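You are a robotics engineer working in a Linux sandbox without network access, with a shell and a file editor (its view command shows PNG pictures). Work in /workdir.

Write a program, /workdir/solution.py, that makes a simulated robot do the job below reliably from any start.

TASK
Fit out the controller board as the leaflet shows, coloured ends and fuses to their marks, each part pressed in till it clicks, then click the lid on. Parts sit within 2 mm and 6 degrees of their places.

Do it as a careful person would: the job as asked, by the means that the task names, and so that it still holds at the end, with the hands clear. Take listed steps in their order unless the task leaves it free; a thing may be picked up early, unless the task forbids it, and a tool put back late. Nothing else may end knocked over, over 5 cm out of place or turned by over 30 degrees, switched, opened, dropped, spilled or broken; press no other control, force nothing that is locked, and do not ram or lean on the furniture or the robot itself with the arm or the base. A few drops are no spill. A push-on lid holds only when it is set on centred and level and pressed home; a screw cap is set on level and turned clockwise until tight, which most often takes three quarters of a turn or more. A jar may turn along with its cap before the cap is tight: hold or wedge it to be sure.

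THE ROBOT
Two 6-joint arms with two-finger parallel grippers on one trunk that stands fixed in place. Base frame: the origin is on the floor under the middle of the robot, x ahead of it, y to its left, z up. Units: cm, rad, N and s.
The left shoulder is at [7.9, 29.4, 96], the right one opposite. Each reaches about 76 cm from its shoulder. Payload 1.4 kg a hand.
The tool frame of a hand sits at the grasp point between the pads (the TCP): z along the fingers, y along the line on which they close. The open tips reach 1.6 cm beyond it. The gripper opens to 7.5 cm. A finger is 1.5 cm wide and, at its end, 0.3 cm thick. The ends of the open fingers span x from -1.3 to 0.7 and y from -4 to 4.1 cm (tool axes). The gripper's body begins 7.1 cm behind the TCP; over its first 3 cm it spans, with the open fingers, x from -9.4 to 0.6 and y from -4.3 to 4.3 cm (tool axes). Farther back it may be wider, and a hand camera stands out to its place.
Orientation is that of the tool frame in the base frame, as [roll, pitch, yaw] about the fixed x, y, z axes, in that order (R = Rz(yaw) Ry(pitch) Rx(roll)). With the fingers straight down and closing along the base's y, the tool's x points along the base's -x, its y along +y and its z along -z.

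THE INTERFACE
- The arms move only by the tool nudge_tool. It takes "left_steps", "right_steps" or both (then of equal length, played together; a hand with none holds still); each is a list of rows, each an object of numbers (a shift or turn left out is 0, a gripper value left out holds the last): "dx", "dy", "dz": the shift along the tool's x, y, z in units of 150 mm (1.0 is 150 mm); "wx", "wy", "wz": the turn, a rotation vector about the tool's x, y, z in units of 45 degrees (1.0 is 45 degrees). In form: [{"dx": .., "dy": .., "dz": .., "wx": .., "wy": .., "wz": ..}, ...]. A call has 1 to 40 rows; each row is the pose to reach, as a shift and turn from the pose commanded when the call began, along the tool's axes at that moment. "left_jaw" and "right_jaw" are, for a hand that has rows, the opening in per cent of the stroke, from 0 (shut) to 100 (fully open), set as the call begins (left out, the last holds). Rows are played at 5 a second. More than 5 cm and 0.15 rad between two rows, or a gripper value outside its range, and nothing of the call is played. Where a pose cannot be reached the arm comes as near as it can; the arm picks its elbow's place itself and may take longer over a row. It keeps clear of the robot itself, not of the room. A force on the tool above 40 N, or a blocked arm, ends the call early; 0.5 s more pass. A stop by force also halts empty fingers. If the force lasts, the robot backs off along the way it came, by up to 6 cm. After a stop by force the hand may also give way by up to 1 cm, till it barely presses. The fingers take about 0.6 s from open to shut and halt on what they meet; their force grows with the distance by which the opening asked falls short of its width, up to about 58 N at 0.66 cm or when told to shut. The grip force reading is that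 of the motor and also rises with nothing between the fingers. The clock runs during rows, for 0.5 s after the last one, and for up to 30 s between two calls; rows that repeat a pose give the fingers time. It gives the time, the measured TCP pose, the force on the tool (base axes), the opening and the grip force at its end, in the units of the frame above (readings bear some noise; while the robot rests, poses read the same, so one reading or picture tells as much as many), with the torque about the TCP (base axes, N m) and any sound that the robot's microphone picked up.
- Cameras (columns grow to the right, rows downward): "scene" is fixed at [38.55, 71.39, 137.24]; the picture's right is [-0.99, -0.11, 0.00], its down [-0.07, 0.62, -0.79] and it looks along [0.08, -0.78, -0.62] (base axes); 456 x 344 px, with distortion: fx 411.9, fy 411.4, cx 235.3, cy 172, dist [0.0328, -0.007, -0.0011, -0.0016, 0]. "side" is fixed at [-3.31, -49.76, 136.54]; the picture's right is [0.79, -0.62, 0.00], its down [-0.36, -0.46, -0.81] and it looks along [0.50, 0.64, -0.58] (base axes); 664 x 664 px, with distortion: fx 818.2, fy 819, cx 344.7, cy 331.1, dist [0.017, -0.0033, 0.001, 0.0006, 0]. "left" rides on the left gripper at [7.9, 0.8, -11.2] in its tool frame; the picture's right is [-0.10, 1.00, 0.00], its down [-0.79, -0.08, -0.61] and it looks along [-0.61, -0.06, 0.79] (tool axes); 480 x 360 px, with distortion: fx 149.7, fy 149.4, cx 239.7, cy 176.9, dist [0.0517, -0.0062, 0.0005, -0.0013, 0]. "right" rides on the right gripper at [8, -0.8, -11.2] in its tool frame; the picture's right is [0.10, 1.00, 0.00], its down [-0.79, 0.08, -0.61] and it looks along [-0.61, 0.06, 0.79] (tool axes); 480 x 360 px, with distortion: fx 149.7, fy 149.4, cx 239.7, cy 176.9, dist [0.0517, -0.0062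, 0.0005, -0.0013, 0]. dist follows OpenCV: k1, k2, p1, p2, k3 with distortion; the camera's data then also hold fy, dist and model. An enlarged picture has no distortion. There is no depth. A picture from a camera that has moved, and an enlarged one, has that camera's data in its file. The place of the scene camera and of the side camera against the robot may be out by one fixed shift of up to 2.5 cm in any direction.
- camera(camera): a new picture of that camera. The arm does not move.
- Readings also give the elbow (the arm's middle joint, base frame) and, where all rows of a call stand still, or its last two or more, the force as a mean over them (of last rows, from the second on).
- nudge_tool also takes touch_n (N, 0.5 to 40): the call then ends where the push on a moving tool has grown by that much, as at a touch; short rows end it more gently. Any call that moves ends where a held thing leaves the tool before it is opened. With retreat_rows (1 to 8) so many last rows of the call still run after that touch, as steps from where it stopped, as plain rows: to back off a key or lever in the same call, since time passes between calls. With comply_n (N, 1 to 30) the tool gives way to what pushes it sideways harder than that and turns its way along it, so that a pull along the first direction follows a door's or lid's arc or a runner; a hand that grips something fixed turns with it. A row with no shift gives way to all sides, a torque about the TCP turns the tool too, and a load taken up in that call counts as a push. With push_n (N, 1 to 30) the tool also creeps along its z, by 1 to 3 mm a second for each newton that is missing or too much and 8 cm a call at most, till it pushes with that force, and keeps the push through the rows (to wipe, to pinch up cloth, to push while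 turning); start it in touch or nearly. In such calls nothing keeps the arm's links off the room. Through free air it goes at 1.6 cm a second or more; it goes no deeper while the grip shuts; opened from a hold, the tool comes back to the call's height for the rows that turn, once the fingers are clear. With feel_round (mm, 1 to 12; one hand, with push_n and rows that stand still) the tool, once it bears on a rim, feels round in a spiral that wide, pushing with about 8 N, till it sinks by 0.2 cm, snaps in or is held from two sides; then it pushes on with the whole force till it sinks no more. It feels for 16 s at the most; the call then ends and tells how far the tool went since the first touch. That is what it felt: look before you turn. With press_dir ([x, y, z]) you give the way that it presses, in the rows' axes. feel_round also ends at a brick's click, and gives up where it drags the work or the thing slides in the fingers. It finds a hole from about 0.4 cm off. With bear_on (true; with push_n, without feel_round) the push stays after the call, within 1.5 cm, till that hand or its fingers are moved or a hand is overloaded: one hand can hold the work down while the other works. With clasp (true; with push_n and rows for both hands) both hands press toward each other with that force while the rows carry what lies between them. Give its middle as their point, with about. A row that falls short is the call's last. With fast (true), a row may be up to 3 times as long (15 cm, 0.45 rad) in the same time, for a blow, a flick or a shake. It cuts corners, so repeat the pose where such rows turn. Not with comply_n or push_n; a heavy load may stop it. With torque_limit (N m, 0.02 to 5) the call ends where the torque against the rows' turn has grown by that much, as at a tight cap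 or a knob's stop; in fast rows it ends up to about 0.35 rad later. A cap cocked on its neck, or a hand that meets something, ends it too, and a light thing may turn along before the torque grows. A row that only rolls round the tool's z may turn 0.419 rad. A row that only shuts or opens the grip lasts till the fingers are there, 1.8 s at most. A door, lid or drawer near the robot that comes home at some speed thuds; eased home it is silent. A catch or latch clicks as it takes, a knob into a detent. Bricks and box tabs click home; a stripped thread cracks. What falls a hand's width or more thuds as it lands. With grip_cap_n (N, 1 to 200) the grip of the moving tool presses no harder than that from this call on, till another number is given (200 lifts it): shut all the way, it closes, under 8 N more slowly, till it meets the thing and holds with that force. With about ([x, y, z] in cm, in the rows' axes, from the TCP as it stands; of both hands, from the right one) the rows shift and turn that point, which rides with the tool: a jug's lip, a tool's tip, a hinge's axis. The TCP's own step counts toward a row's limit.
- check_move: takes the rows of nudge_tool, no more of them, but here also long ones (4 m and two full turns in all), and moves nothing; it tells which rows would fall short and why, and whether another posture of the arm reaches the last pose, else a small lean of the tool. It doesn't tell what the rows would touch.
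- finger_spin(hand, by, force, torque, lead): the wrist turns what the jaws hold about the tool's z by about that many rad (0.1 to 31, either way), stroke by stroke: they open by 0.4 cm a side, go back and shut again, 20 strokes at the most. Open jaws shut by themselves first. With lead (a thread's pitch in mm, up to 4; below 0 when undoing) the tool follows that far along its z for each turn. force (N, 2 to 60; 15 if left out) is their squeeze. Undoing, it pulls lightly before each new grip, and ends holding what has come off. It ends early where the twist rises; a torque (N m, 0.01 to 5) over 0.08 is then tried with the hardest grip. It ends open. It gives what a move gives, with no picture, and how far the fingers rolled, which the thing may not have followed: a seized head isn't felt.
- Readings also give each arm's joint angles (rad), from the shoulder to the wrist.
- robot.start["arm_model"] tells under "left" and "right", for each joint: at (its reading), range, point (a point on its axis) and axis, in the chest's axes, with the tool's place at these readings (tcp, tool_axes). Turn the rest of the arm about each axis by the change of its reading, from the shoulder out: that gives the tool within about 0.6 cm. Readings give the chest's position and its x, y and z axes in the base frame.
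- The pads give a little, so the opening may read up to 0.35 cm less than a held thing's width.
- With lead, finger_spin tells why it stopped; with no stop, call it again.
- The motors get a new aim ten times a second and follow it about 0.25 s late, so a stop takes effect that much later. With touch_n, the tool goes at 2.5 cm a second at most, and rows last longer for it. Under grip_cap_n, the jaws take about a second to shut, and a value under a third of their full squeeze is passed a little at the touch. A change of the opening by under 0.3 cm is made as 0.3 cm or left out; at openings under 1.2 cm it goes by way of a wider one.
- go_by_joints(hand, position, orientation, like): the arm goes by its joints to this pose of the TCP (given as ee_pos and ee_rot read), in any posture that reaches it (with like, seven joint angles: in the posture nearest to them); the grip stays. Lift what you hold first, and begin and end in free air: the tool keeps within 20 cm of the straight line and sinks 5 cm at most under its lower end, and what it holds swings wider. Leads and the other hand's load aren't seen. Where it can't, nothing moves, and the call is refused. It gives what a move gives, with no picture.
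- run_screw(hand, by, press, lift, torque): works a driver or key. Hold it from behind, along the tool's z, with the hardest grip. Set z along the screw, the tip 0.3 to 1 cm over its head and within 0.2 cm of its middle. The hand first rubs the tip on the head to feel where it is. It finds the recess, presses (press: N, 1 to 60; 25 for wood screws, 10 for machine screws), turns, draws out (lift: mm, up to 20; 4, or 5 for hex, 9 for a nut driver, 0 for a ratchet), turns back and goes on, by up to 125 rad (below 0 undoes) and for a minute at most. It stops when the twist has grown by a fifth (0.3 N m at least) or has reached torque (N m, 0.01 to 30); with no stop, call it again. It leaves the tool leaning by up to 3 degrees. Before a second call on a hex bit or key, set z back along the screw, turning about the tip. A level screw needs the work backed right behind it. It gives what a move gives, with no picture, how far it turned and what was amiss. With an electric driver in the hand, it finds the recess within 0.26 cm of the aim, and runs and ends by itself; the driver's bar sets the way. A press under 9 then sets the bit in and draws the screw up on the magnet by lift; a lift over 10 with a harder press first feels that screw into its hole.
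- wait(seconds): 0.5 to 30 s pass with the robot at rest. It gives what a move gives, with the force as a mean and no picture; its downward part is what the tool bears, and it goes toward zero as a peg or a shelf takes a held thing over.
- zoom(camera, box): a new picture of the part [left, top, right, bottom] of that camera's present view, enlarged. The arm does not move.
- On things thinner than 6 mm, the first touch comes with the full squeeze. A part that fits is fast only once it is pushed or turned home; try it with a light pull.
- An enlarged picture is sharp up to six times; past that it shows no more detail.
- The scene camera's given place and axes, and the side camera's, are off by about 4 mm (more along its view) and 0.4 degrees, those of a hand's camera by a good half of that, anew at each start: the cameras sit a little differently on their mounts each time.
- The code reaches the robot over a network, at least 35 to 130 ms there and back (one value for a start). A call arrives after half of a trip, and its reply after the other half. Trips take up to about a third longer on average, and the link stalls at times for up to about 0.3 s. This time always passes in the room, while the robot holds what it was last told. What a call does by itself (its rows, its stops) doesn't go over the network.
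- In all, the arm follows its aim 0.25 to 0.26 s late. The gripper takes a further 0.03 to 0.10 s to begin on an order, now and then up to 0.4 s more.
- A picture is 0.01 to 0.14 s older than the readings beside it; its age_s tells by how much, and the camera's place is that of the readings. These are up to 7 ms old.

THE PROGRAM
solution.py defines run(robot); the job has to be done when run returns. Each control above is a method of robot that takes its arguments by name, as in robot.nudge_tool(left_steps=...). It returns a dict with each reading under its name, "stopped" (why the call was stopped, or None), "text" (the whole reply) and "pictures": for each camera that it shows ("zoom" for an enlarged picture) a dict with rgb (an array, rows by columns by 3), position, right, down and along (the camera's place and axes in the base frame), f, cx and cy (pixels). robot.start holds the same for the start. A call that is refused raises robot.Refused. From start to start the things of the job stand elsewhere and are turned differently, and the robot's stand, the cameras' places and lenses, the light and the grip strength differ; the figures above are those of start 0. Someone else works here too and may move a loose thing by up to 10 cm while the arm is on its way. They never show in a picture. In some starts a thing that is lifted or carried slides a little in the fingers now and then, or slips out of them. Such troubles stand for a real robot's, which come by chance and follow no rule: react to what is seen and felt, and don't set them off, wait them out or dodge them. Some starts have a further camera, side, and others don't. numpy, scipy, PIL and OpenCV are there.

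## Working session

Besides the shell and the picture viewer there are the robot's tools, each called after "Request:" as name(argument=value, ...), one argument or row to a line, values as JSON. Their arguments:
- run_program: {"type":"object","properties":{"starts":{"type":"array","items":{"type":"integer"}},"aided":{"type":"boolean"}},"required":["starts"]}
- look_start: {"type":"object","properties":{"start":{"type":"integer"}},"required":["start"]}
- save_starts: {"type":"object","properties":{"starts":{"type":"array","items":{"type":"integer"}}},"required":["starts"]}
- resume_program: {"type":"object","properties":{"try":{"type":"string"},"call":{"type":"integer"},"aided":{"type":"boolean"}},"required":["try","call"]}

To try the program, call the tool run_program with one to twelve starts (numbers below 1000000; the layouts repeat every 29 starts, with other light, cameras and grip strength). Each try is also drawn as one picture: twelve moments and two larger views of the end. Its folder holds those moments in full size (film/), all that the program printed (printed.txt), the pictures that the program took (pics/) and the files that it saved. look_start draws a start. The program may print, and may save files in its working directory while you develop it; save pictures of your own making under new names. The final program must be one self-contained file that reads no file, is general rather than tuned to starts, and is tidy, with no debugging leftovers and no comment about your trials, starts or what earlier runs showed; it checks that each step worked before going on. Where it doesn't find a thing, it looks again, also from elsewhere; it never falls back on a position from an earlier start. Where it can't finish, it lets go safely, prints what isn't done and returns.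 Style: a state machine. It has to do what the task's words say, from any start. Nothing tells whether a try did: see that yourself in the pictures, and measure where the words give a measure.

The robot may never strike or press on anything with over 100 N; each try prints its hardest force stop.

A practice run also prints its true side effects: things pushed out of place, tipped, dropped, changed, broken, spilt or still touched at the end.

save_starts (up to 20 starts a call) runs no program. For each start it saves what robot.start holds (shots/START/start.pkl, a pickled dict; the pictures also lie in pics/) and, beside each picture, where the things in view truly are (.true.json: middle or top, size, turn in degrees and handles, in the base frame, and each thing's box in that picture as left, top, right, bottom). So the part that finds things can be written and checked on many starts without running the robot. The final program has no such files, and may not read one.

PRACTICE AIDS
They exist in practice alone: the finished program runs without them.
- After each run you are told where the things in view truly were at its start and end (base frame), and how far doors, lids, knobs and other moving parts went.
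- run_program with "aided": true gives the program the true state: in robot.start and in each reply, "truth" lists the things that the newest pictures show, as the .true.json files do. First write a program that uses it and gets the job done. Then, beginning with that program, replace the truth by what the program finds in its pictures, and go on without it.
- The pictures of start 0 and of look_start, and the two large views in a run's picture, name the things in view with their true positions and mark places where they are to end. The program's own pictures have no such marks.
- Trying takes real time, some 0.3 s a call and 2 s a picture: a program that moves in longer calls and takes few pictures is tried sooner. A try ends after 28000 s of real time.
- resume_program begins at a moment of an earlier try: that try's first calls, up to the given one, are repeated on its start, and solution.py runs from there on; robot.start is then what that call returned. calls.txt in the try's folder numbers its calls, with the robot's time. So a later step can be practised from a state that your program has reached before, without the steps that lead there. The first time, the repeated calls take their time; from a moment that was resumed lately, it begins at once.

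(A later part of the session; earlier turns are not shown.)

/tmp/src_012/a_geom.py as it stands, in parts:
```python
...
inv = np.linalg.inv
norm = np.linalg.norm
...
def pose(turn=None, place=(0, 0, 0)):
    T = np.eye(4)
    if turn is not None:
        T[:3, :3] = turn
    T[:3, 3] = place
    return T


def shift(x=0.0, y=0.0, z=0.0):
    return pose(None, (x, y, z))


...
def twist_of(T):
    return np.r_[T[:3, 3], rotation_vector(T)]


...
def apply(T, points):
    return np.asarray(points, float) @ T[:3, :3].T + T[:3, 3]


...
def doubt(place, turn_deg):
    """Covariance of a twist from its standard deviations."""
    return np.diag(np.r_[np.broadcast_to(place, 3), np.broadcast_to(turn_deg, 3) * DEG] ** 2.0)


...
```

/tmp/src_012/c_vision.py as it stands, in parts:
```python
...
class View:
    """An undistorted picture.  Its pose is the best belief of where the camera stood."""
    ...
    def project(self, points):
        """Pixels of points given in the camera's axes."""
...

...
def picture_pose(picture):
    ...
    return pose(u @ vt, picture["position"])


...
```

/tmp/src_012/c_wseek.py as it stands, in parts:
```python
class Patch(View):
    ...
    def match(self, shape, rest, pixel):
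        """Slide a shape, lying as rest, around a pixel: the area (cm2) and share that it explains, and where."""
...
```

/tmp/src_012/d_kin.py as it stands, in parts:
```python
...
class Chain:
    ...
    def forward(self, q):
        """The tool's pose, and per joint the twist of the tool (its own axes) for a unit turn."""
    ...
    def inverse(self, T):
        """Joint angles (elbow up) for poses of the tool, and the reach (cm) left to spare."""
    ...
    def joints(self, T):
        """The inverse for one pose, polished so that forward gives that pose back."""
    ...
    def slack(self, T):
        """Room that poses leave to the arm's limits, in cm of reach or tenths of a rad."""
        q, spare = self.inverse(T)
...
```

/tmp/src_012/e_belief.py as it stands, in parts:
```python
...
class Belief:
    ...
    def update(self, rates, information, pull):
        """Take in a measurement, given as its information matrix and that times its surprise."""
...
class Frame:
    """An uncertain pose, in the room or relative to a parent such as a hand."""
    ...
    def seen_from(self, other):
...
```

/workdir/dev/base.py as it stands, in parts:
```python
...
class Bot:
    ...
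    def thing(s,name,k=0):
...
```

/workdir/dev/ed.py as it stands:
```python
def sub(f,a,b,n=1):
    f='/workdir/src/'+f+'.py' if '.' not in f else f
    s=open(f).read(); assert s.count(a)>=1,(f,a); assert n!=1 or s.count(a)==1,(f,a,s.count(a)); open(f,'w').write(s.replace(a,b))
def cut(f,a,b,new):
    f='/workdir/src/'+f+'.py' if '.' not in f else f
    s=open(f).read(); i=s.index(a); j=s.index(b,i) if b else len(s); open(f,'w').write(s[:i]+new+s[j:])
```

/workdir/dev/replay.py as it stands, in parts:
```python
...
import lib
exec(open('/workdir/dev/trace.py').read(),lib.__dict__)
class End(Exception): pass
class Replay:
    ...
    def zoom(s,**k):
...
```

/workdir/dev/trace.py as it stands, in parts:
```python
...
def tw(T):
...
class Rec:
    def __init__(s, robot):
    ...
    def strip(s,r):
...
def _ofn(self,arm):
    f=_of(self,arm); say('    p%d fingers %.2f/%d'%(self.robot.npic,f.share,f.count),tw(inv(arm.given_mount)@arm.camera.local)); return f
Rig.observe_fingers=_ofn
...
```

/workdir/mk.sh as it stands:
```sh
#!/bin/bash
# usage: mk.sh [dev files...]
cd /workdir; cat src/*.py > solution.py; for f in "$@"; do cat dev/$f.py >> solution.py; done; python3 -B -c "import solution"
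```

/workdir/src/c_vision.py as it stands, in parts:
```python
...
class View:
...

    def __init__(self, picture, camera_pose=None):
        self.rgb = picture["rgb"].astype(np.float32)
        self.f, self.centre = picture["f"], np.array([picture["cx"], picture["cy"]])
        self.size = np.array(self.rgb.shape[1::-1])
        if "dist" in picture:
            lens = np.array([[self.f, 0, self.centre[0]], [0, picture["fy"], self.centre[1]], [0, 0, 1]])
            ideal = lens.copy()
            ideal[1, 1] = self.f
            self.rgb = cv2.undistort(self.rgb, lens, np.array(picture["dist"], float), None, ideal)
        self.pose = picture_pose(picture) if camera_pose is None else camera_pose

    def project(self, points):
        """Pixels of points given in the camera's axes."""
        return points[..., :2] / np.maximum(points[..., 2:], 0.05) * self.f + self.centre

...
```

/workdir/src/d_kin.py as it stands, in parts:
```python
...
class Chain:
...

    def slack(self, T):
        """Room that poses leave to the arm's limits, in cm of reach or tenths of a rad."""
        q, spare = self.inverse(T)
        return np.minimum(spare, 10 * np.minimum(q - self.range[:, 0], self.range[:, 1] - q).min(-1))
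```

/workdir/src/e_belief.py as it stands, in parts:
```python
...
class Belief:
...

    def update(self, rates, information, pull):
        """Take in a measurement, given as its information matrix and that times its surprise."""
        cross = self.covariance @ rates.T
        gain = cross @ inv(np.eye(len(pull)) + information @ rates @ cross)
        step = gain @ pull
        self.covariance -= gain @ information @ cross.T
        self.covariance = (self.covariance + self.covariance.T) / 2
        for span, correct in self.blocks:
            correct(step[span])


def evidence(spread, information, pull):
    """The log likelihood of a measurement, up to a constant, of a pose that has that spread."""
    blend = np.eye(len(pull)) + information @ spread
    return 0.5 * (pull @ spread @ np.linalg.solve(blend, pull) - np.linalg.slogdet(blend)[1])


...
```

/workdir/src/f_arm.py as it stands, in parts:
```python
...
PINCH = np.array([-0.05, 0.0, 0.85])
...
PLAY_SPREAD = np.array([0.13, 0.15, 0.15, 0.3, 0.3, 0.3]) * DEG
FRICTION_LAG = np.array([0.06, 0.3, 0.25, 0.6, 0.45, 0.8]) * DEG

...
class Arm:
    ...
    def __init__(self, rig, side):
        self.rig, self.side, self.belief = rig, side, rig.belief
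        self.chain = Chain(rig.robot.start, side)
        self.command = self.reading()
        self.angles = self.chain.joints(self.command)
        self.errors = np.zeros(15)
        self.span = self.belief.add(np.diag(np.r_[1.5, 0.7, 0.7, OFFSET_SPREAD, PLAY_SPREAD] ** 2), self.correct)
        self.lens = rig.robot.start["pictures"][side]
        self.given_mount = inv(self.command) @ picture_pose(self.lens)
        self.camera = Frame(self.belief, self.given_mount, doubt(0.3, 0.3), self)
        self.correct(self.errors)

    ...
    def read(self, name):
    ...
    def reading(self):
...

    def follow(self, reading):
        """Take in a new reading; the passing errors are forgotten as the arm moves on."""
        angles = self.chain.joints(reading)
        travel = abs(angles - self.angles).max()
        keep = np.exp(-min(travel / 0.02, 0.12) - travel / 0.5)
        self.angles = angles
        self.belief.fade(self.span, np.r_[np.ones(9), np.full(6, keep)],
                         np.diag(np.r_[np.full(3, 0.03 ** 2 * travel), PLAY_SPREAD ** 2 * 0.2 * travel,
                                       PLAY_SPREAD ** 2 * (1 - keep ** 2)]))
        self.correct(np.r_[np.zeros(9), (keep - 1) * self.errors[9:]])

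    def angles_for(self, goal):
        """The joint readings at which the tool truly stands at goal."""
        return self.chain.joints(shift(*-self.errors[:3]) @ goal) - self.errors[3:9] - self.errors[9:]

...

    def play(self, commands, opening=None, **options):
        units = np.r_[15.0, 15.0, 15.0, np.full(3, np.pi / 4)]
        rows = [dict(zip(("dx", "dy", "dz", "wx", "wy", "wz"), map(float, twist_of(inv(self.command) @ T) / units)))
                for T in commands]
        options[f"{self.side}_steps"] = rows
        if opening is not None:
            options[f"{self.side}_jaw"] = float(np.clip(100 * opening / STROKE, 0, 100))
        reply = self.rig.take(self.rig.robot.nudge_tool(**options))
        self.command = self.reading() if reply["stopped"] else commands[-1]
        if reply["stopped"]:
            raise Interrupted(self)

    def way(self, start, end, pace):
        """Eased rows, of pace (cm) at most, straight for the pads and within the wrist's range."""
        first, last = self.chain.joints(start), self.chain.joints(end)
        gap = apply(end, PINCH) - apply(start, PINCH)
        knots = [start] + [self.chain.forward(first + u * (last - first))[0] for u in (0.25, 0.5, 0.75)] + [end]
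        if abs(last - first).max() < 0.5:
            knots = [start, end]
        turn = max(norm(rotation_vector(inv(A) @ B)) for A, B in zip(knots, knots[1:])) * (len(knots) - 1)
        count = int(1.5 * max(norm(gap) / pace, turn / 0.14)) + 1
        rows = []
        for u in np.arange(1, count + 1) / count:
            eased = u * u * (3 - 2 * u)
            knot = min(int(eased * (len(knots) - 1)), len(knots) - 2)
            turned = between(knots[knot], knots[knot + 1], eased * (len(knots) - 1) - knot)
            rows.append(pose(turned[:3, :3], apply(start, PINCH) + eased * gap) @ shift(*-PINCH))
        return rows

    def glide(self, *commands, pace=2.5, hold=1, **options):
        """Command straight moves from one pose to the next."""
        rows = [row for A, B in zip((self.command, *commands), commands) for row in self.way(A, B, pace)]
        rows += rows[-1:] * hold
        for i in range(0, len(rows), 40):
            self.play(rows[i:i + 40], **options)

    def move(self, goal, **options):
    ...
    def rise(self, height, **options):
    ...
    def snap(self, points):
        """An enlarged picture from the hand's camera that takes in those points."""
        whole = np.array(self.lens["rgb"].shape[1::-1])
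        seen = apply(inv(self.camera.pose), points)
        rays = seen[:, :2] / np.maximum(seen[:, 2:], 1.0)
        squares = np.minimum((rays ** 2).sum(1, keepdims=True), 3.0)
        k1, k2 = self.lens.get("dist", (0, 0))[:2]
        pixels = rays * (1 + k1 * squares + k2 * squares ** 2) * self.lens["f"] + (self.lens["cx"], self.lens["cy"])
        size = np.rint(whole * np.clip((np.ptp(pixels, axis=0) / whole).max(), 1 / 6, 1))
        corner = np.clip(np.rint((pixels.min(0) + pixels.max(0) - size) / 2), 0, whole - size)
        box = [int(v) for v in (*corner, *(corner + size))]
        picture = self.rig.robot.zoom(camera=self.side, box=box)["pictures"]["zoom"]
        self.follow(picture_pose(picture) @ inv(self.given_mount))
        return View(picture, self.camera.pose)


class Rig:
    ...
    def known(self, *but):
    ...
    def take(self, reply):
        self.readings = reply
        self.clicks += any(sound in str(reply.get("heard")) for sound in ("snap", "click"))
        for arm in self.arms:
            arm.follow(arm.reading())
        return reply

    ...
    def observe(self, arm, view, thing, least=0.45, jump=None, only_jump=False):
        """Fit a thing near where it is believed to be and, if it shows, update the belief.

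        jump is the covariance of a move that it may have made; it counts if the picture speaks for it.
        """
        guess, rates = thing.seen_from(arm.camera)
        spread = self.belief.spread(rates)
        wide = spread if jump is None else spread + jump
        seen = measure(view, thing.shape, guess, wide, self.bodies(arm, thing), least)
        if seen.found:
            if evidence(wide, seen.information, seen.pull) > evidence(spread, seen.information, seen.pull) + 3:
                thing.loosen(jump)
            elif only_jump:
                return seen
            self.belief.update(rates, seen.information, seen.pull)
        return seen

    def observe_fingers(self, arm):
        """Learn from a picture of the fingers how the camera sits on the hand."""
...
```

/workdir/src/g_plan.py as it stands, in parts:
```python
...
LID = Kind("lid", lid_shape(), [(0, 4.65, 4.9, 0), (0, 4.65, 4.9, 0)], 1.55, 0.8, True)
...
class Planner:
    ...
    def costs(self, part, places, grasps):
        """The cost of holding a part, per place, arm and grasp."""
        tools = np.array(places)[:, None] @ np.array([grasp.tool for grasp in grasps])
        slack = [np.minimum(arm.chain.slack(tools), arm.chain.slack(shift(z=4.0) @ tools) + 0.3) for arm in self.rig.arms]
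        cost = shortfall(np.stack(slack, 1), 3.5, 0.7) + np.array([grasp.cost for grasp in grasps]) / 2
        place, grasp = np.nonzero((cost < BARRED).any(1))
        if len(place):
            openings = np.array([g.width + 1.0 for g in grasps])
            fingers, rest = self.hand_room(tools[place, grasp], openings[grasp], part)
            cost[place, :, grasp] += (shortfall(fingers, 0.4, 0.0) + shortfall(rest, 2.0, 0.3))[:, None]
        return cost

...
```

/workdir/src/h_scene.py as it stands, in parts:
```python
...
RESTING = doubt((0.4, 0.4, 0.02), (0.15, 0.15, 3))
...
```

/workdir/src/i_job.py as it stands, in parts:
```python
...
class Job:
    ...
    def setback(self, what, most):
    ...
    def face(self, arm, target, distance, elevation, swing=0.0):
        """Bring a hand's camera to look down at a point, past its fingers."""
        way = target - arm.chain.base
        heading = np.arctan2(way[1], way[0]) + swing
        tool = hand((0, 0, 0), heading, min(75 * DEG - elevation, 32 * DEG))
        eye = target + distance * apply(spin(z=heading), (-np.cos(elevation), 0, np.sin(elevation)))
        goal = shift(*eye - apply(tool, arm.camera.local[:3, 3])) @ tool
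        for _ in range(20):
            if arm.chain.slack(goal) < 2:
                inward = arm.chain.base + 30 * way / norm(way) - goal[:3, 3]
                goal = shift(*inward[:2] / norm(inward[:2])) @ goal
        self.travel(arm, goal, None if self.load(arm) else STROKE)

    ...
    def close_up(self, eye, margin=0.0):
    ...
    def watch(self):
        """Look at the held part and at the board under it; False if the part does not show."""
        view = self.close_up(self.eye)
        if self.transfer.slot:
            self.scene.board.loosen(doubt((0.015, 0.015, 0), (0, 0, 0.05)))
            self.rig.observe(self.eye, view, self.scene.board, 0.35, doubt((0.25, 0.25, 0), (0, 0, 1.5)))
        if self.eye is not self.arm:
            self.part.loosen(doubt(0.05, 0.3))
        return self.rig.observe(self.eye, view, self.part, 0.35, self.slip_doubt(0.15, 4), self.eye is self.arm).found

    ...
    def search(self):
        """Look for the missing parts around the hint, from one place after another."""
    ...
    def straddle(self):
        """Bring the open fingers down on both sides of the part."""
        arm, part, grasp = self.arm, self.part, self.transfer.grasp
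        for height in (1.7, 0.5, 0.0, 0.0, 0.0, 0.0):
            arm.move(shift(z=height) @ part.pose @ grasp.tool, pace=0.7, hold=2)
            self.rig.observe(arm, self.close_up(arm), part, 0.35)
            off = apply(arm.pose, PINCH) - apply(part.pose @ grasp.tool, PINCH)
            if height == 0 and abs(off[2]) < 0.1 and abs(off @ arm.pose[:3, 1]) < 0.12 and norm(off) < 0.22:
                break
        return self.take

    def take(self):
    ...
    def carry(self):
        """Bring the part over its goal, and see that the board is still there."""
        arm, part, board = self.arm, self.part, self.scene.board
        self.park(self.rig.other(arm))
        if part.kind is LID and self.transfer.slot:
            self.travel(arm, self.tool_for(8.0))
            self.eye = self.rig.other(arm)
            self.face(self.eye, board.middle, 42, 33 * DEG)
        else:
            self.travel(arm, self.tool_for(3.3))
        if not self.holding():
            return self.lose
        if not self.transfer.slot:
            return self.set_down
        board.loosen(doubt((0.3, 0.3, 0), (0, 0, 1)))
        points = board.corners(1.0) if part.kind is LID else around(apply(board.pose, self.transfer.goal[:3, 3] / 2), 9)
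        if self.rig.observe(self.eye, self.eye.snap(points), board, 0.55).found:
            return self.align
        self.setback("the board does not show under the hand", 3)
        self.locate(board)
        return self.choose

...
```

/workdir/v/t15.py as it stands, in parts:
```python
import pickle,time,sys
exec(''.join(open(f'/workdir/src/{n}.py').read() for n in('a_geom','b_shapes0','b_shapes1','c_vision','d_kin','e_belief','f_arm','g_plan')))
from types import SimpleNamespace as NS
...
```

View /workdir/v/a.png

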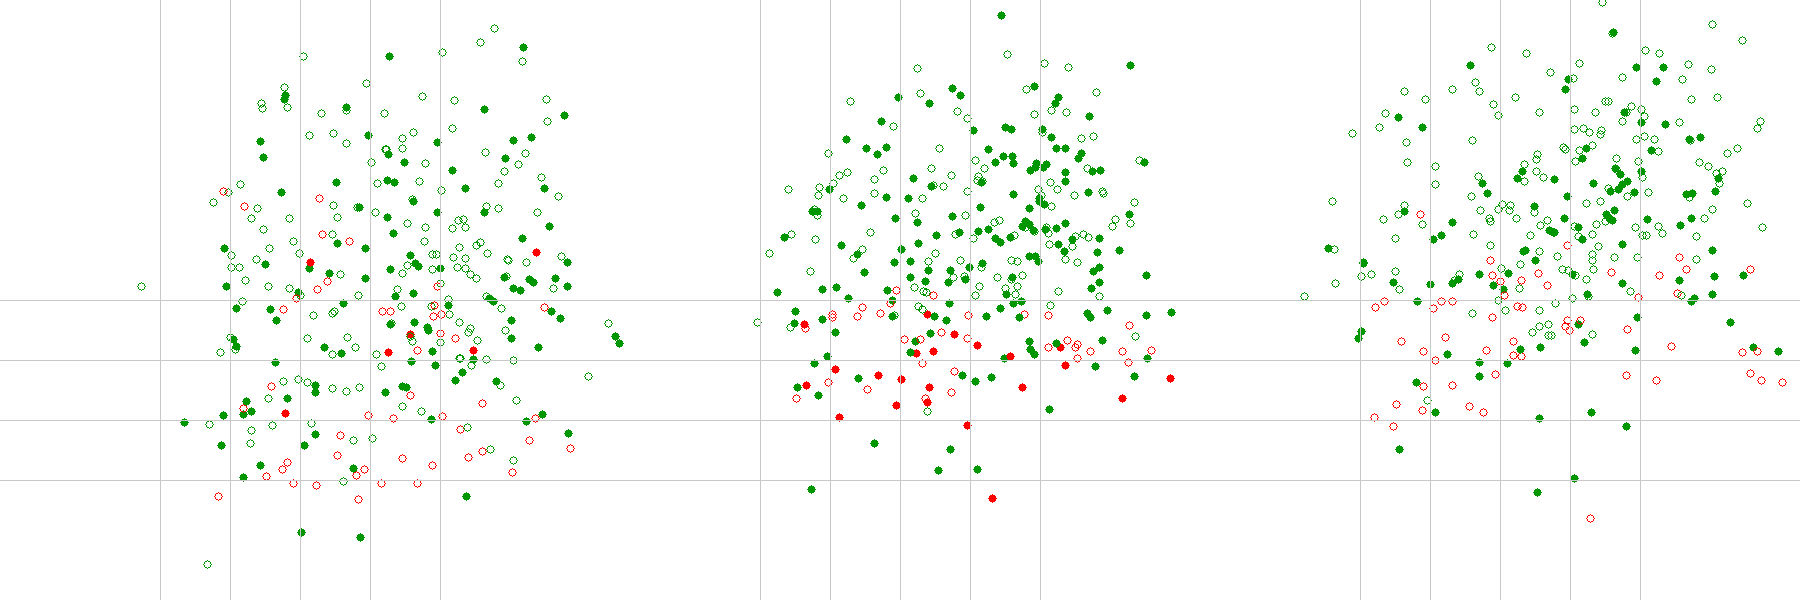

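```bash
cd /workdir && cat v/t15.py; cat > /tmp/p.py <<'E'
exec(open('/workdir/dev/ed.py').read())
cut('d_kin','    def slack(',None,'''    def slack(self, T, offsets):
        """Room that poses leave to the arm's limits and to the trunk, in cm or tenths of a rad."""
        q, spare = self.inverse(T)
        to_ends = np.minimum(q - offsets - self.range[:, 0], self.range[:, 1] - q + offsets).min(-1)
        wrist = T[..., :3, :3] @ self.wrist + T[..., :3, 3] - self.base
        return np.min([spare, 10 * to_ends, np.maximum(wrist[..., 0] - 19.0, wrist[..., 2] - 9.0)], 0)

    def bent(self, T):
        """The pose, drawn in as far as it takes to keep the elbow from straightening."""
        inward = (self.base - apply(T, self.wrist))[:2]
        return shift(*max(0.0, 0.6 - self.inverse(T)[1]) * inward / norm(inward)) @ T


''')
cut('e_belief','    def update(','def evidence','''    def update(self, predict, information, pull):
        """Take in a measured pose, given as its information matrix and that times its surprise.

        predict gives that pose as it is believed to be, and its rates.
        """
        guess, done = predict()[0], np.zeros(len(self.covariance))
        for _ in range(3):
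            T, rates = predict()
            cross = self.covariance @ rates.T
            gain = cross @ inv(np.eye(6) + information @ rates @ cross)
            step = gain @ (pull + information @ (rates @ done - twist_of(inv(guess) @ T))) - done
            done += step
            for span, correct in self.blocks:
                correct(step[span])
        self.covariance -= gain @ information @ cross.T
        self.covariance = (self.covariance + self.covariance.T) / 2


''')
f='f_arm'
sub(f,'[0.06, 0.3, 0.25, 0.6, 0.45, 0.8]','[0.05, 0.25, 0.1, 0.42, 0.42, 0.58]')
sub(f,'''        self.given_mount = inv(self.command) @ picture_pose(self.lens)
        self.camera = Frame(self.belief, self.given_mount,''','''        self.camera = Frame(self.belief, inv(self.command) @ picture_pose(self.lens),''')
sub(f,'''    def follow(self, reading):''','''    def follow(self):''')
sub(f,'self.chain.joints(reading)','self.chain.joints(self.reading())')
sub(f,'arm.follow(arm.reading())','arm.follow()')
sub(f,'''        picture = self.rig.robot.zoom(camera=self.side, box=box)["pictures"]["zoom"]
        self.follow(picture_pose(picture) @ inv(self.given_mount))
        return View(picture, self.camera.pose)''','''        return View(self.rig.robot.zoom(camera=self.side, box=box)["pictures"]["zoom"], self.camera.pose)''')
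cut(f,'    def angles_for(','    def play(','''    def slack(self, goals):
        return self.chain.slack(shift(*-self.errors[:3]) @ goals, self.errors[3:9])

    def aim(self, goal):
        """The command that brings the tool to goal, with a lead against each joint's friction."""
        angles = self.chain.joints(self.chain.bent(shift(*-self.errors[:3]) @ goal)) - self.errors[3:9] - self.errors[9:]
        return self.chain.forward(angles + FRICTION_LAG * np.tanh(3 * (angles - self.angles) / FRICTION_LAG))[0]

''')
sub(f,'''        count = int(1.5 * max(norm(gap) / pace, turn / 0.14)) + 1''','''        count = int(1.5 * max(norm(gap) / pace, turn / 0.14, abs(last - first).max() / 0.14)) + 1''')
sub(f,'''        rows = [row for A, B in zip''','''        commands = [self.chain.bent(T) for T in commands]
        rows = [self.chain.bent(row) for A, B in zip''')
sub(f,'''            self.belief.update(rates, seen.information, seen.pull)
        return seen

    def observe_fingers''','''            self.belief.update(lambda: thing.seen_from(arm.camera), seen.information, seen.pull)
        return seen

    def observe_fingers''')
sub(f,'''            self.belief.update(rates, seen.information, seen.pull)''','''            self.belief.update(lambda: (inv(arm.camera.local), rates), seen.information, seen.pull)''')
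cut('c_vision','''    def __init__(self, picture, camera_pose=None):''','    def project(','''    def __init__(self, picture, camera_pose):
        self.rgb, self.pose = picture["rgb"].astype(np.float32), camera_pose
        self.f, self.centre = picture["f"], np.array([picture["cx"], picture["cy"]])
        self.size = np.array(self.rgb.shape[1::-1])

''')
sub('g_plan','[np.minimum(arm.chain.slack(tools), arm.chain.slack(shift(z=4.0) @ tools) + 0.3) for arm in self.rig.arms]','[np.minimum(arm.slack(tools), arm.slack(shift(z=4.0) @ tools) + 0.3) for arm in self.rig.arms]')
sub('g_plan','3.5, 0.7)','3.5, 1.0)')
f='i_job'
sub(f,'arm.chain.slack(goal) < 2','arm.slack(goal) < 2')
sub(f,'''doubt((0.25, 0.25, 0), (0, 0, 1.5)))''','''doubt((0.25, 0.25, 0), (0, 0, 1.5)), self.eye is not self.arm)''')
sub(f,'''        if self.rig.observe(self.eye, self.eye.snap(points), board, 0.55).found:
            return self.align
''','''        view = self.eye.snap(points)
        if self.rig.observe(self.eye, view, board, 0.3 if part.kind is LID else 0.5).found:
            for fitted in self.rig.known() if part.kind is LID else ():
                if fitted.parent is board:
                    self.rig.observe(self.eye, view, fitted)
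            return self.align
''')
sub(f,'''        for height in (1.7, 0.5, 0.0, 0.0, 0.0, 0.0):
            arm.move(shift(z=height) @ part.pose @ grasp.tool, pace=0.7, hold=2)
            self.rig.observe(arm, self.close_up(arm), part, 0.35)
            off = apply(arm.pose, PINCH) - apply(part.pose @ grasp.tool, PINCH)
            if height == 0 and abs(off[2]) < 0.1 and abs(off @ arm.pose[:3, 1]) < 0.12 and norm(off) < 0.22:
                break
        return self.take
''','''        for tries, height in enumerate([1.7, 0.5] + [0.0] * 7):
            arm.move(shift(z=height) @ part.pose @ grasp.tool, pace=0.7, hold=2)
            if not self.rig.observe(arm, self.close_up(arm), part, 0.35, RESTING).found:
                break
            off = (apply(arm.pose, PINCH) - apply(part.pose @ grasp.tool, PINCH)) / (0.1 + 0.01 * tries)
            if height == 0 and abs(off[2]) < 1 and abs(off @ arm.pose[:3, 1]) < 1.2 and norm(off) < 2:
                return self.take
        self.setback(f"the fingers do not get around the {part.kind.name}", 3)
        arm.rise(3.5)
        return self.forget
''')
sub('dev/trace.py',",tw(inv(arm.given_mount)@arm.camera.local))",",arm.camera.local[:3,3])")
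E
python3 /tmp/p.py && ./mk.sh trace
```

```text
import pickle,time,sys
exec(''.join(open(f'/workdir/src/{n}.py').read() for n in('a_geom','b_shapes0','b_shapes1','c_vision','d_kin','e_belief','f_arm','g_plan')))
from types import SimpleNamespace as NS
L=pickle.load(open('dev/layouts.pkl','rb'))
K={'motor driver':DRIVER,'red blade fuse':FUSES['red'],'blue blade fuse':FUSES['blue'],'terminal block':TERMINAL,'plug-in relay':RELAY,'radio module':RADIO,'fan lid':LID}
tp=lambda t:flat_pose(*t['centre'][:2],t['foot_top_z'][0],t['yaw']*DEG)
for s in map(int,sys.argv[1:]):
    rig=Rig(NS(start=pickle.load(open(f'shots/{s}/start.pkl','rb')))); W=Frame(rig.belief,np.eye(4),doubt(1,1))
    def add(sh,k,T): t=rig.add(sh,k); t.place(W,T,doubt(1,1)); return t
    parts=[add(K[t['name']].shape,K[t['name']],tp(t)) for t in L[s] if t['name'] in K]
    [add(holder_shape(),None,p.pose) for p in parts if not p.kind.stands]
    B=[add(board_shape(),None,tp(t)) for t in L[s] if t['name']=='controller board'][0]
    lid=[p for p in parts if p.kind is LID][0]
    T=add(tray_shape(),None,lid.pose@shift(0,8.3,-.4)@spin(z=-np.pi/2))
    out=[]; pl=Planner(rig,B,T); t0=time.time()
    for step in LEAFLET:
        slots=[Slot(*x) for x in step]
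        while slots:
            m=pl.plan([p for p in parts if p.parent is not B and p.kind in[x.kind for x in slots]],slots)
            if not m: out.append('FAIL'); break
            m.part.place(m.ground,m.goal,doubt(1,1)); i=m.part.kind.grasps.index(m.grasp)
            out.append('%s%d/%d:%.0f'%(m.arm.side[0].upper(),i//16,round(m.grasp.lean/DEG),m.cost)+('' if m.slot else '>'))
            if m.slot: slots.remove(m.slot)
    print('%2d %4d'%(s,yaw_of(B.pose)/DEG),' '.join(out),'%.0fs'%(time.time()-t0))
```

```bash
cd /workdir && cat > v/st.py <<'E'
# statistics of traces: in-hand slides, inspect offsets
import sys,re,glob,numpy as np,collections
np.set_printoptions(precision=2,suppress=True,linewidth=200)
g=lambda l,k:(lambda m:np.array(re.findall(r'-?\d+\.\d+',m.group(1)),float) if m else None)(re.search(k+r'\[([^\]]*)\]',l))
ins=collections.defaultdict(list); P=collections.defaultdict(list)
for d in sorted(sum([glob.glob('runs/%s_*'%a) for a in sys.argv[1:]],[])):
    h=None;np_=0
    for l in open(d+'/trace.txt'):
        if l.startswith('=='): what=' '.join(l.split()[1:2]); slot=' slot ' in l; h=None; np_=0
        elif re.match(r'  \w+ #',l): st=l.split()[0]; np_+=st=='press'
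        elif l.startswith('    p'):
            x=g(l,'held')
            if x is not None:
                dd=x-(h if h is not None else 0)
                if st!='press' and (abs(dd[:3]).max()>(.25 if h is not None else .4) or abs(dd[3:]).max()>6): print('slide',d[5:],what,st,l.split()[0],dd)
                h=x
            if st=='inspect' and slot:
                P[what].append(np_)
                if g(l,'off') is not None: ins[what].append(g(l,'off'))
                if 'MISS' in l: print(d,l.strip()[:100])
        elif l.startswith('    !') and 'snap' not in l and 'reach' not in l and not re.search('far: \d+(, the hardest at \d+ N)?$',l): print(d[5:],what,st,l.strip()[:140])
for k,v in ins.items(): print(k,len(v),'mean',np.mean(v,0),'max',abs(np.array(v)).max(0),'presses',np.bincount(P[k])[1:])
E
python3 v/st.py 013; sed -i "s/'c_vision','d_kin'/'c_vision','c_wseek','d_kin'/; s/add(holder_shape(),None,p.pose) for p in parts if not p.kind.stands/add(Shape(holder_solids()),None,p.pose) for p in parts if p.kind in FUSES.values()/; s/    out=\[\]; pl=/    for a in rig.arms: a.errors[0]=EX\n    out=[]; pl=/; s/for s in map(int,sys.argv\[1:\]):/EX=float(sys.argv[1])\nfor s in map(int,sys.argv[2:]):/" v/t15.py; (python3 v/t15.py -3.5 $(seq 0 28) > /tmp/f1 &  python3 v/t15.py 3.5 $(seq 0 28) > /tmp/f2; wait); grep -c FAIL /tmp/f1 /tmp/f2; grep -h FAIL /tmp/f1 /tmp/f2;  grep -hE ":([89]|[0-9][0-9])" /tmp/f1 /tmp/f2 | grep -v FAIL | head
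```

```text
slide 013_start0 motor take p36 [ 0.35 -0.01  0.53 -0.   -0.4   0.7 ]
slide 013_start1 motor align p135 [-0.05  0.05 -0.32 -1.2   1.1  -0.4 ]
013_start1 relay set_down ! 626 stops so far: 1, the hardest at 48 N / stopped in row 7 (left hand): the force on the tool passed its limit at 48 N (the readings are 
slide 013_start6 motor take p77 [-0.06 -0.93 -0.04 -0.3   0.8  -2.1 ]
013_start6 motor approach ! 238 stops so far: 1 / stopped in row 33 (left hand): the arm was blocked; the commanded pose is now the measured one
013_start6 motor approach ! 306 stops so far: 2 / stopped in row 33 (left hand): the arm was blocked; the commanded pose is now the measured one
slide 013_start8 lid set_down p304 [ 0.   -0.16 -0.41  0.2   0.   -0.1 ]
runs/013_start9 p173 motor 0.00/0 MISS tool[-1.81 -0.99  8.47|-0.4  0.1  0.7] F[-10.  -5.  -1.] w2.83
motor 50 mean [-0.   -0.    0.03  0.4  -0.04  0.19] max [0.09 0.08 0.16 4.1  1.2  1.6 ] presses [44  5  1  0  0  2]
red 9 mean [ 0.08 -0.01  0.01  0.02  0.09  0.01] max [0.12 0.03 0.05 0.9  1.9  0.8 ] presses [9]
blue 9 mean [ 0.07 -0.01  0.    0.12  0.12  0.11] max [0.12 0.03 0.03 0.7  0.6  2.1 ] presses [8 1]
terminal 18 mean [-0.02 -0.01 -0.   -0.12  0.01 -0.13] max [0.05 0.02 0.04 0.5  0.5  1.4 ] presses [17  0  0  1]
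radio 9 mean [-0.   -0.01  0.   -0.26  0.16 -0.09] max [0.01 0.06 0.08 0.9  1.1  0.6 ] presses [9]
relay 8 mean [ 0.03  0.01  0.05 -0.26  0.02 -0.19] max [0.07 0.04 0.1  1.   2.3  1.1 ] presses [7 1]
lid 1 mean [ 0.    0.08 -0.09 -0.3   0.1   0.  ] max [0.   0.08 0.09 0.3  0.1  0.  ] presses [1]
/tmp/f1:0
/tmp/f2:0
 5  168 R1/30:8> L1/25:1 R1/35:8> L2/40:4 R1/35:8> L2/40:3 R1/35:10> L2/35:3 R1/45:12> R3/15:4> L2/25:1 L0/35:1 L0/40:2 R2/20:4> L2/35:1 L1/35:5> L2/40:2 R1/15:4> L1/25:1 R1/20:3> L0/25:0 R0/20:6> L0/45:2 6s
20 -175 L1/30:2 R1/30:3> L1/15:0 R1/35:5> L2/25:1 L1/40:6> L2/35:2 L1/45:8> L2/40:3 L0/30:1 L0/35:1 L1/15:3> L2/25:0 R1/20:4> L2/35:1 L1/25:0 R1/20:3> L0/20:0 R0/20:4> L0/25:0 5s/workdir/v/st.py:21: SyntaxWarning: invalid escape sequence '\d'
  elif l.startswith('    !') and 'snap' not in l and 'reach' not in l and not re.search('far: \d+(, the hardest at \d+ N)?$',l): print(d[5:],what,st,l.strip()[:140])
```

```bash
cd /workdir && wc -l src/*.py solution.py && cat mk.sh && cat src/i_job.py
```

```text
    99 src/a_geom.py
    64 src/b_shapes0.py
    92 src/b_shapes1.py
   218 src/c_vision.py
    78 src/c_wseek.py
    87 src/d_kin.py
   103 src/e_belief.py
   198 src/f_arm.py
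   172 src/g_plan.py
    95 src/h_scene.py
   368 src/i_job.py
  1641 solution.py
  3215 total
#!/bin/bash
# usage: mk.sh [dev files...]
cd /workdir; cat src/*.py > solution.py; for f in "$@"; do cat dev/$f.py >> solution.py; done; python3 -B -c "import solution"
# ----------------------------------------------------------------------------- the job

class GiveUp(Exception):
    """The job cannot be finished."""


class Job:
    """The state machine.  Each state is a method that returns the next one."""

    def __init__(self, robot):
        self.rig = Rig(robot)
        self.scene = Scene(self.rig)
        self.planner = Planner(self.rig, self.scene.board, self.scene.tray)
        self.steps = [[Slot(*entry) for entry in step] for step in LEAFLET]
        self.transfer = self.part = self.arm = self.eye = self.hint = self.stalled = None
        self.exits = [self.abandon, self.finish, None]
        self.setbacks = collections.Counter()
        self.misses = 0

    def run(self):
        state = self.calibrate
        while state:
            try:
                state = state()
            except Interrupted as stop:
                self.stalled, state = stop.args[0], self.recover
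            except (GiveUp, self.rig.robot.Refused) as reason:
                print(f"Stopped: {reason}.")
                state = self.exits.pop(0)
        undone = [slot.kind.name for step in self.steps for slot in step if not slot.part]
        print("Not fitted: " + ", ".join(undone) if undone else "All parts and the lid have clicked in.")

    # ---- moves and looks that the states share

    def setback(self, what, most):
        self.setbacks[what, self.part] += 1
        if self.setbacks[what, self.part] > most:
            raise GiveUp(what)

    def load(self, arm):
        return self.part if self.part and self.part.parent is arm else None

    def travel(self, arm, goal, opening=None):
        """Rise, cross at the least height that clears all things, and come down to goal."""
        load = self.load(arm)
        for height in np.arange(6.0, 14.0, 1.5):
            up, down = (shift(z=max(0.0, self.scene.level + height - apply(T, PINCH)[2])) for T in (arm.pose, goal))
            if not (self.scene.board.parent and self.scene.tray.parent):
                continue
            path = np.array(arm.way(up @ arm.pose, down @ goal, 1.0))
            room = np.min(self.planner.hand_room(path, opening or arm.opening, load))
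            if load:
                room = min(room, *(self.planner.gaps(apply(T @ load.local, load.kind.rim), load).min() for T in path))
            if room > 1.3:
                break
        end = arm.aim(goal)
        arm.glide(up @ arm.command, down @ end, end, hold=4, opening=opening)

    def park(self, arm):
        goal = hand(arm.chain.base + (19, 4 * np.sign(arm.chain.base[1]), 4), 0, 0)
        if norm(arm.pose[:3, 3] - goal[:3, 3]) > 5:
            self.travel(arm, goal)

    def nearest_first(self, point):
        """The arms whose cameras are not covered by the lid, by their distance from a point."""
        arms = [arm for arm in self.rig.arms if self.scene.lid.parent is not arm]
        return sorted(arms, key=lambda arm: norm(point - arm.chain.base))

    def face(self, arm, target, distance, elevation, swing=0.0):
        """Bring a hand's camera to look down at a point, past its fingers."""
        way = target - arm.chain.base
        heading = np.arctan2(way[1], way[0]) + swing
        tool = hand((0, 0, 0), heading, min(75 * DEG - elevation, 32 * DEG))
        eye = target + distance * apply(spin(z=heading), (-np.cos(elevation), 0, np.sin(elevation)))
        goal = shift(*eye - apply(tool, arm.camera.local[:3, 3])) @ tool
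        for _ in range(20):
            if arm.slack(goal) < 2:
                inward = arm.chain.base + 30 * way / norm(way) - goal[:3, 3]
                goal = shift(*inward[:2] / norm(inward[:2])) @ goal
        self.travel(arm, goal, None if self.load(arm) else STROKE)

    def tool_for(self, height, aside=(0.0, 0.0)):
        """The tool's pose that holds the part that high over its goal."""
        return self.transfer.ground.pose @ self.transfer.goal @ shift(*aside, height) @ inv(self.part.local)

    def offset(self):
        """The part's pose in the axes of its goal."""
        return inv(self.transfer.ground.pose @ self.transfer.goal) @ self.part.pose

    def close_up(self, eye, margin=0.0):
        if self.part.kind is LID:
            return eye.snap(self.part.corners(1.0 + margin))
        return eye.snap(around(apply(self.part.pose, (0, 0, 0.7)), 3.8 + margin))

    def slip_doubt(self, slide, turn_deg):
        """The covariance of the held part's sliding and turning between the pads."""
        rates = adjoint(inv(self.part.local) @ shift(*PINCH))
        return rates @ doubt((slide, 0.04, slide), (1, turn_deg, 1)) @ rates.T

    def watch(self):
        """Look at the held part and at the board under it; False if the part does not show."""
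        view = self.close_up(self.eye)
        if self.transfer.slot:
            self.scene.board.loosen(doubt((0.015, 0.015, 0), (0, 0, 0.05)))
            self.rig.observe(self.eye, view, self.scene.board, 0.35, doubt((0.25, 0.25, 0), (0, 0, 1.5)), self.eye is not self.arm)
        if self.eye is not self.arm:
            self.part.loosen(doubt(0.05, 0.3))
        return self.rig.observe(self.eye, view, self.part, 0.35, self.slip_doubt(0.15, 4), self.eye is self.arm).found

    def overlook(self, arm, point, swing=0.0):
        self.park(self.rig.other(arm))
        self.face(arm, np.array([*point[:2], self.scene.level]), 37, 57 * DEG, swing)

    def locate(self, thing):
        """Find the board, the tray or the lid: roughly in a wide view, then from over it."""
        for swing, arm in itertools.product((0.0, 0.5, -0.5), self.nearest_first(self.eye.chain.base)):
            ahead = arm.chain.base * (1, 0.4, 1) + (40, 0, 0)
            thing.parent = None
            self.overlook(arm, ahead, swing)
            view = arm.snap(around(arm.pose[:3, 3], 30))
            for match in self.scene.seek_large(arm, view, thing, ahead * (1, 0, 1), 45)[:2]:
                self.eye = self.nearest_first(match.pose[:3, 3])[0]
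                self.overlook(self.eye, match.pose[:3, 3], swing)
                self.scene.rest(thing, match.pose, VAGUE)
                if self.scene.confirm_large(self.eye, thing):
                    return
                thing.parent = None
        raise GiveUp("the board, the tray or the lid is not to be seen")

    def holding(self):
        return self.arm.opening > 0.6 * self.transfer.grasp.width

    # ---- the states

    def calibrate(self):
        """Let each hand's camera see its own open fingers."""
        for self.eye in self.rig.arms[::-1]:
            for swing in (0.0, 0.5, -0.5):
                self.overlook(self.eye, self.eye.chain.base * (1, 0.4, 1) + (40, 0, 0), swing)
                if self.rig.observe_fingers(self.eye).found:
                    break
            else:
                raise GiveUp(f"the {self.eye.side} camera does not show its fingers")
        return self.survey

    def survey(self):
        """Find the large things, and let both hands see them so that they agree on where they are."""
        scene = self.scene
        for thing in (scene.board, scene.lid, scene.tray):
            if not thing.parent:
                self.locate(thing)
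        self.hint = (2 * scene.tray.middle + scene.board.middle) / 3
        for self.eye in (self.eye, self.rig.other(self.eye)):
            self.overlook(self.eye, self.hint)
            for thing in (scene.tray, scene.board):
                self.rig.observe(self.eye, self.eye.snap(thing.corners(3.0)), thing, 0.5)
        return self.search

    def search(self):
        """Look for the missing parts around the hint, from one place after another."""
        steps = sorted(itertools.product((0, -13, 13), (0, 13, -13), (0,)), key=lambda step: abs(step[0]) + 1.1 * abs(step[1]))
        for swing, arm in itertools.product((0.0, 0.6, -0.6), (self.eye, self.rig.other(self.eye))):
            if self.scene.missing():
                self.overlook(arm, self.hint, swing)
            for step in steps:
                if self.scene.missing():
                    self.scene.spot_parts(arm, self.hint + step)
        return self.choose

    def choose(self):
        """Plan the next carry within the leaflet's first step that is not yet done."""
        slots = next(filter(None, ([slot for slot in step if not slot.part] for step in self.steps)), None)
        if not slots or self.abandon not in self.exits:
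            return self.finish
        kinds = [slot.kind for slot in slots]
        held = self.load(self.arm)
        parts = [part for part in self.scene.parts if part.kind in kinds and part.parent is self.scene.table]
        transfer = self.planner.plan([held] if held else parts, slots) if held or parts else None
        if not transfer:
            self.setback(f"no {kinds[0].name} can be found and brought to its place", 1)
            return self.survey
        self.transfer, self.part, self.arm = transfer, transfer.part, transfer.arm
        self.eye, self.misses = self.arm, 0
        return self.carry if held else self.approach

    def approach(self):
        """Hover over the part and see that it is still there."""
        arm, part, grasp = self.arm, self.part, self.transfer.grasp
        self.park(self.rig.other(arm))
        self.travel(arm, shift(z=3.8) @ part.pose @ grasp.tool, grasp.width + 1.3)
        if self.scene.confirm_part(arm, self.close_up(arm, 0.8), part):
            off = twist_of(inv(arm.pose) @ shift(z=3.8) @ part.pose @ grasp.tool)
            if norm(off[:3]) < 2.5 and norm(off[3:]) < 15 * DEG:
                return self.straddle
            self.setback(f"the hand does not get over the {part.kind.name}", 3)
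            return self.choose
        self.setback(f"the {part.kind.name} is not where it was seen", 5)
        return self.forget

    def forget(self):
        self.hint, self.part.parent = self.part.middle, None
        return self.survey if self.part.kind is LID else self.search

    def straddle(self):
        """Bring the open fingers down on both sides of the part."""
        arm, part, grasp = self.arm, self.part, self.transfer.grasp
        for tries, height in enumerate([1.7, 0.5] + [0.0] * 7):
            arm.move(shift(z=height) @ part.pose @ grasp.tool, pace=0.7, hold=2)
            if not self.rig.observe(arm, self.close_up(arm), part, 0.35, RESTING).found:
                break
            off = (apply(arm.pose, PINCH) - apply(part.pose @ grasp.tool, PINCH)) / (0.1 + 0.01 * tries)
            if height == 0 and abs(off[2]) < 1 and abs(off @ arm.pose[:3, 1]) < 1.2 and norm(off) < 2:
                return self.take
        self.setback(f"the fingers do not get around the {part.kind.name}", 3)
        arm.rise(3.5)
        return self.forget

    def take(self):
        """Grip and lift the part; the pads centre and square it."""
        arm, part, grasp = self.arm, self.part, self.transfer.grasp
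        arm.grip(0, 7)
        if abs(arm.opening - grasp.width) > 0.25:
            self.setback(f"the {part.kind.name} cannot be gripped", 4)
            arm.grip(grasp.width + 1.3)
            arm.rise(3.5)
            return self.forget
        pads = inv(arm.pose @ shift(*PINCH))
        planned = inv(grasp.tool @ shift(*PINCH))
        held = twisted(twist_of(pads @ part.pose @ inv(planned)) * (1, 0, 1, 0, 1, 0)) @ planned
        if part.shape is not part.kind.shape:
            self.scene.holders[part.kind].place(self.scene.table, part.local, RESTING)
            part.shape = part.kind.shape
        part.place(arm, shift(*PINCH) @ held, doubt(0, 0))
        part.loosen(self.slip_doubt(0.06, 1.5))
        arm.rise(1.5)
        if not self.holding():
            return self.lose
        self.rig.observe(arm, self.close_up(arm), part, 0.35, self.slip_doubt(0.2, 5))
        return self.carry

    def carry(self):
        """Bring the part over its goal, and see that the board is still there."""
        arm, part, board = self.arm, self.part, self.scene.board
        self.park(self.rig.other(arm))
        if part.kind is LID and self.transfer.slot:
            self.travel(arm, self.tool_for(8.0))
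            self.eye = self.rig.other(arm)
            self.face(self.eye, board.middle, 42, 33 * DEG)
        else:
            self.travel(arm, self.tool_for(3.3))
        if not self.holding():
            return self.lose
        if not self.transfer.slot:
            return self.set_down
        board.loosen(doubt((0.3, 0.3, 0), (0, 0, 1)))
        points = board.corners(1.0) if part.kind is LID else around(apply(board.pose, self.transfer.goal[:3, 3] / 2), 9)
        view = self.eye.snap(points)
        if self.rig.observe(self.eye, view, board, 0.3 if part.kind is LID else 0.5).found:
            for fitted in self.rig.known() if part.kind is LID else ():
                if fitted.parent is board:
                    self.rig.observe(self.eye, view, fitted)
            return self.align
        self.setback("the board does not show under the hand", 3)
        self.locate(board)
        return self.choose

    def align(self):
        """Line the part up just over the mouth of its socket."""
        kind = self.part.kind
        heights = [3.5, 1.2] if kind is LID and not self.misses else [0.9] if not self.misses else []
        for height in heights + [0.3] * 4:
            self.arm.move(self.tool_for(kind.mouth - kind.seat + height), pace=0.7, hold=2)
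            if not self.holding():
                return self.lose
            self.watch()
            if height == 0.3 and norm((apply(self.offset(), kind.rim) - kind.rim)[:, :2], axis=1).max() < 0.13:
                break
        return self.press

    def press(self):
        """Push the part in, a little harder each time and keeping it centred, till it clicks."""
        arm, kind = self.arm, self.part.kind
        depth, clicks = kind.mouth - kind.seat, self.rig.clicks
        turn = 2.4 * self.misses
        aside = 0.06 * np.sqrt(max(self.misses - 1, 0)) * np.array([np.cos(turn), np.sin(turn)])
        command, radius = arm.aim(self.tool_for(depth - 0.4, aside)), 0.0
        for _ in range(12):
            try:
                arm.wiggle(command, radius)
                force = arm.push
            except Interrupted:
                force = np.inf
            self.watch()
            left = self.offset()[2, 3]
            if self.rig.clicks > clicks and left < 0.25:
                self.transfer.slot.part = self.part
                return self.release
            astray = self.offset()[:2, 3] - aside
            if force > 31 or (force > 13 and left > depth - 0.25 and norm(astray) > 0.2):
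                break
            back = self.part.pose[:2, :2] @ np.clip(-0.8 * astray, -0.25, 0.25)
            command = shift(*back, -np.clip((34 - force) / 50, 0.15, 0.3)) @ command
            radius = 0.35 if force > 5 else 0.0
        self.misses += 1
        self.setback(f"the {kind.name} does not click in", 5)
        return self.align

    def set_down(self):
        """Stand the part on the tray."""
        self.watch()
        self.arm.move(self.tool_for(0.7), pace=0.7, hold=3)
        free = self.arm.push
        self.arm.move(self.tool_for(0.2), pace=0.3, hold=3)
        for _ in range(8):
            if self.arm.push > free + 2.5:
                break
            self.arm.glide(shift(z=-0.15) @ self.arm.command, hold=3)
        return self.release

    def release(self):
        """Ease off, open the fingers a little and draw them straight up."""
        arm, part = self.arm, self.part
        if self.transfer.slot:
            arm.move(self.tool_for(0.0), pace=0.4, hold=2)
        arm.grip(arm.opening + 0.9)
        if self.transfer.slot:
            part.place(self.scene.board, self.transfer.goal, doubt(0.1, 1.5))
        else:
            self.scene.rest(part, part.pose, RESTING)
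        arm.rise(3.5, hold=2)
        return self.inspect

    def inspect(self):
        view = self.close_up(self.eye)
        if self.transfer.slot:
            self.rig.observe(self.eye, view, self.scene.board, 0.35)
        self.rig.observe(self.eye, view, self.part)
        return self.choose

    def lose(self):
        self.setback(f"the {self.part.kind.name} keeps slipping away", 3)
        return self.forget

    def recover(self):
        """Back off from whatever cut a move short."""
        self.setback("the arm keeps being stopped", 4)
        if self.load(self.arm):
            self.rig.take(self.rig.robot.wait(seconds=1.0))
            if not self.holding():
                return self.lose
        self.stalled.rise(3.0)
        return self.choose if self.transfer else self.calibrate

    def abandon(self):
        """Put a held part back on the tray."""
        transfer = self.load(self.arm) and self.planner.detour(self.part)
        if not transfer:
            return self.finish
        self.transfer, self.eye = transfer, self.arm
        return self.carry

    def finish(self):
        for arm in self.rig.arms:
            self.park(arm)


def run(robot):
    Job(robot).run()
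```

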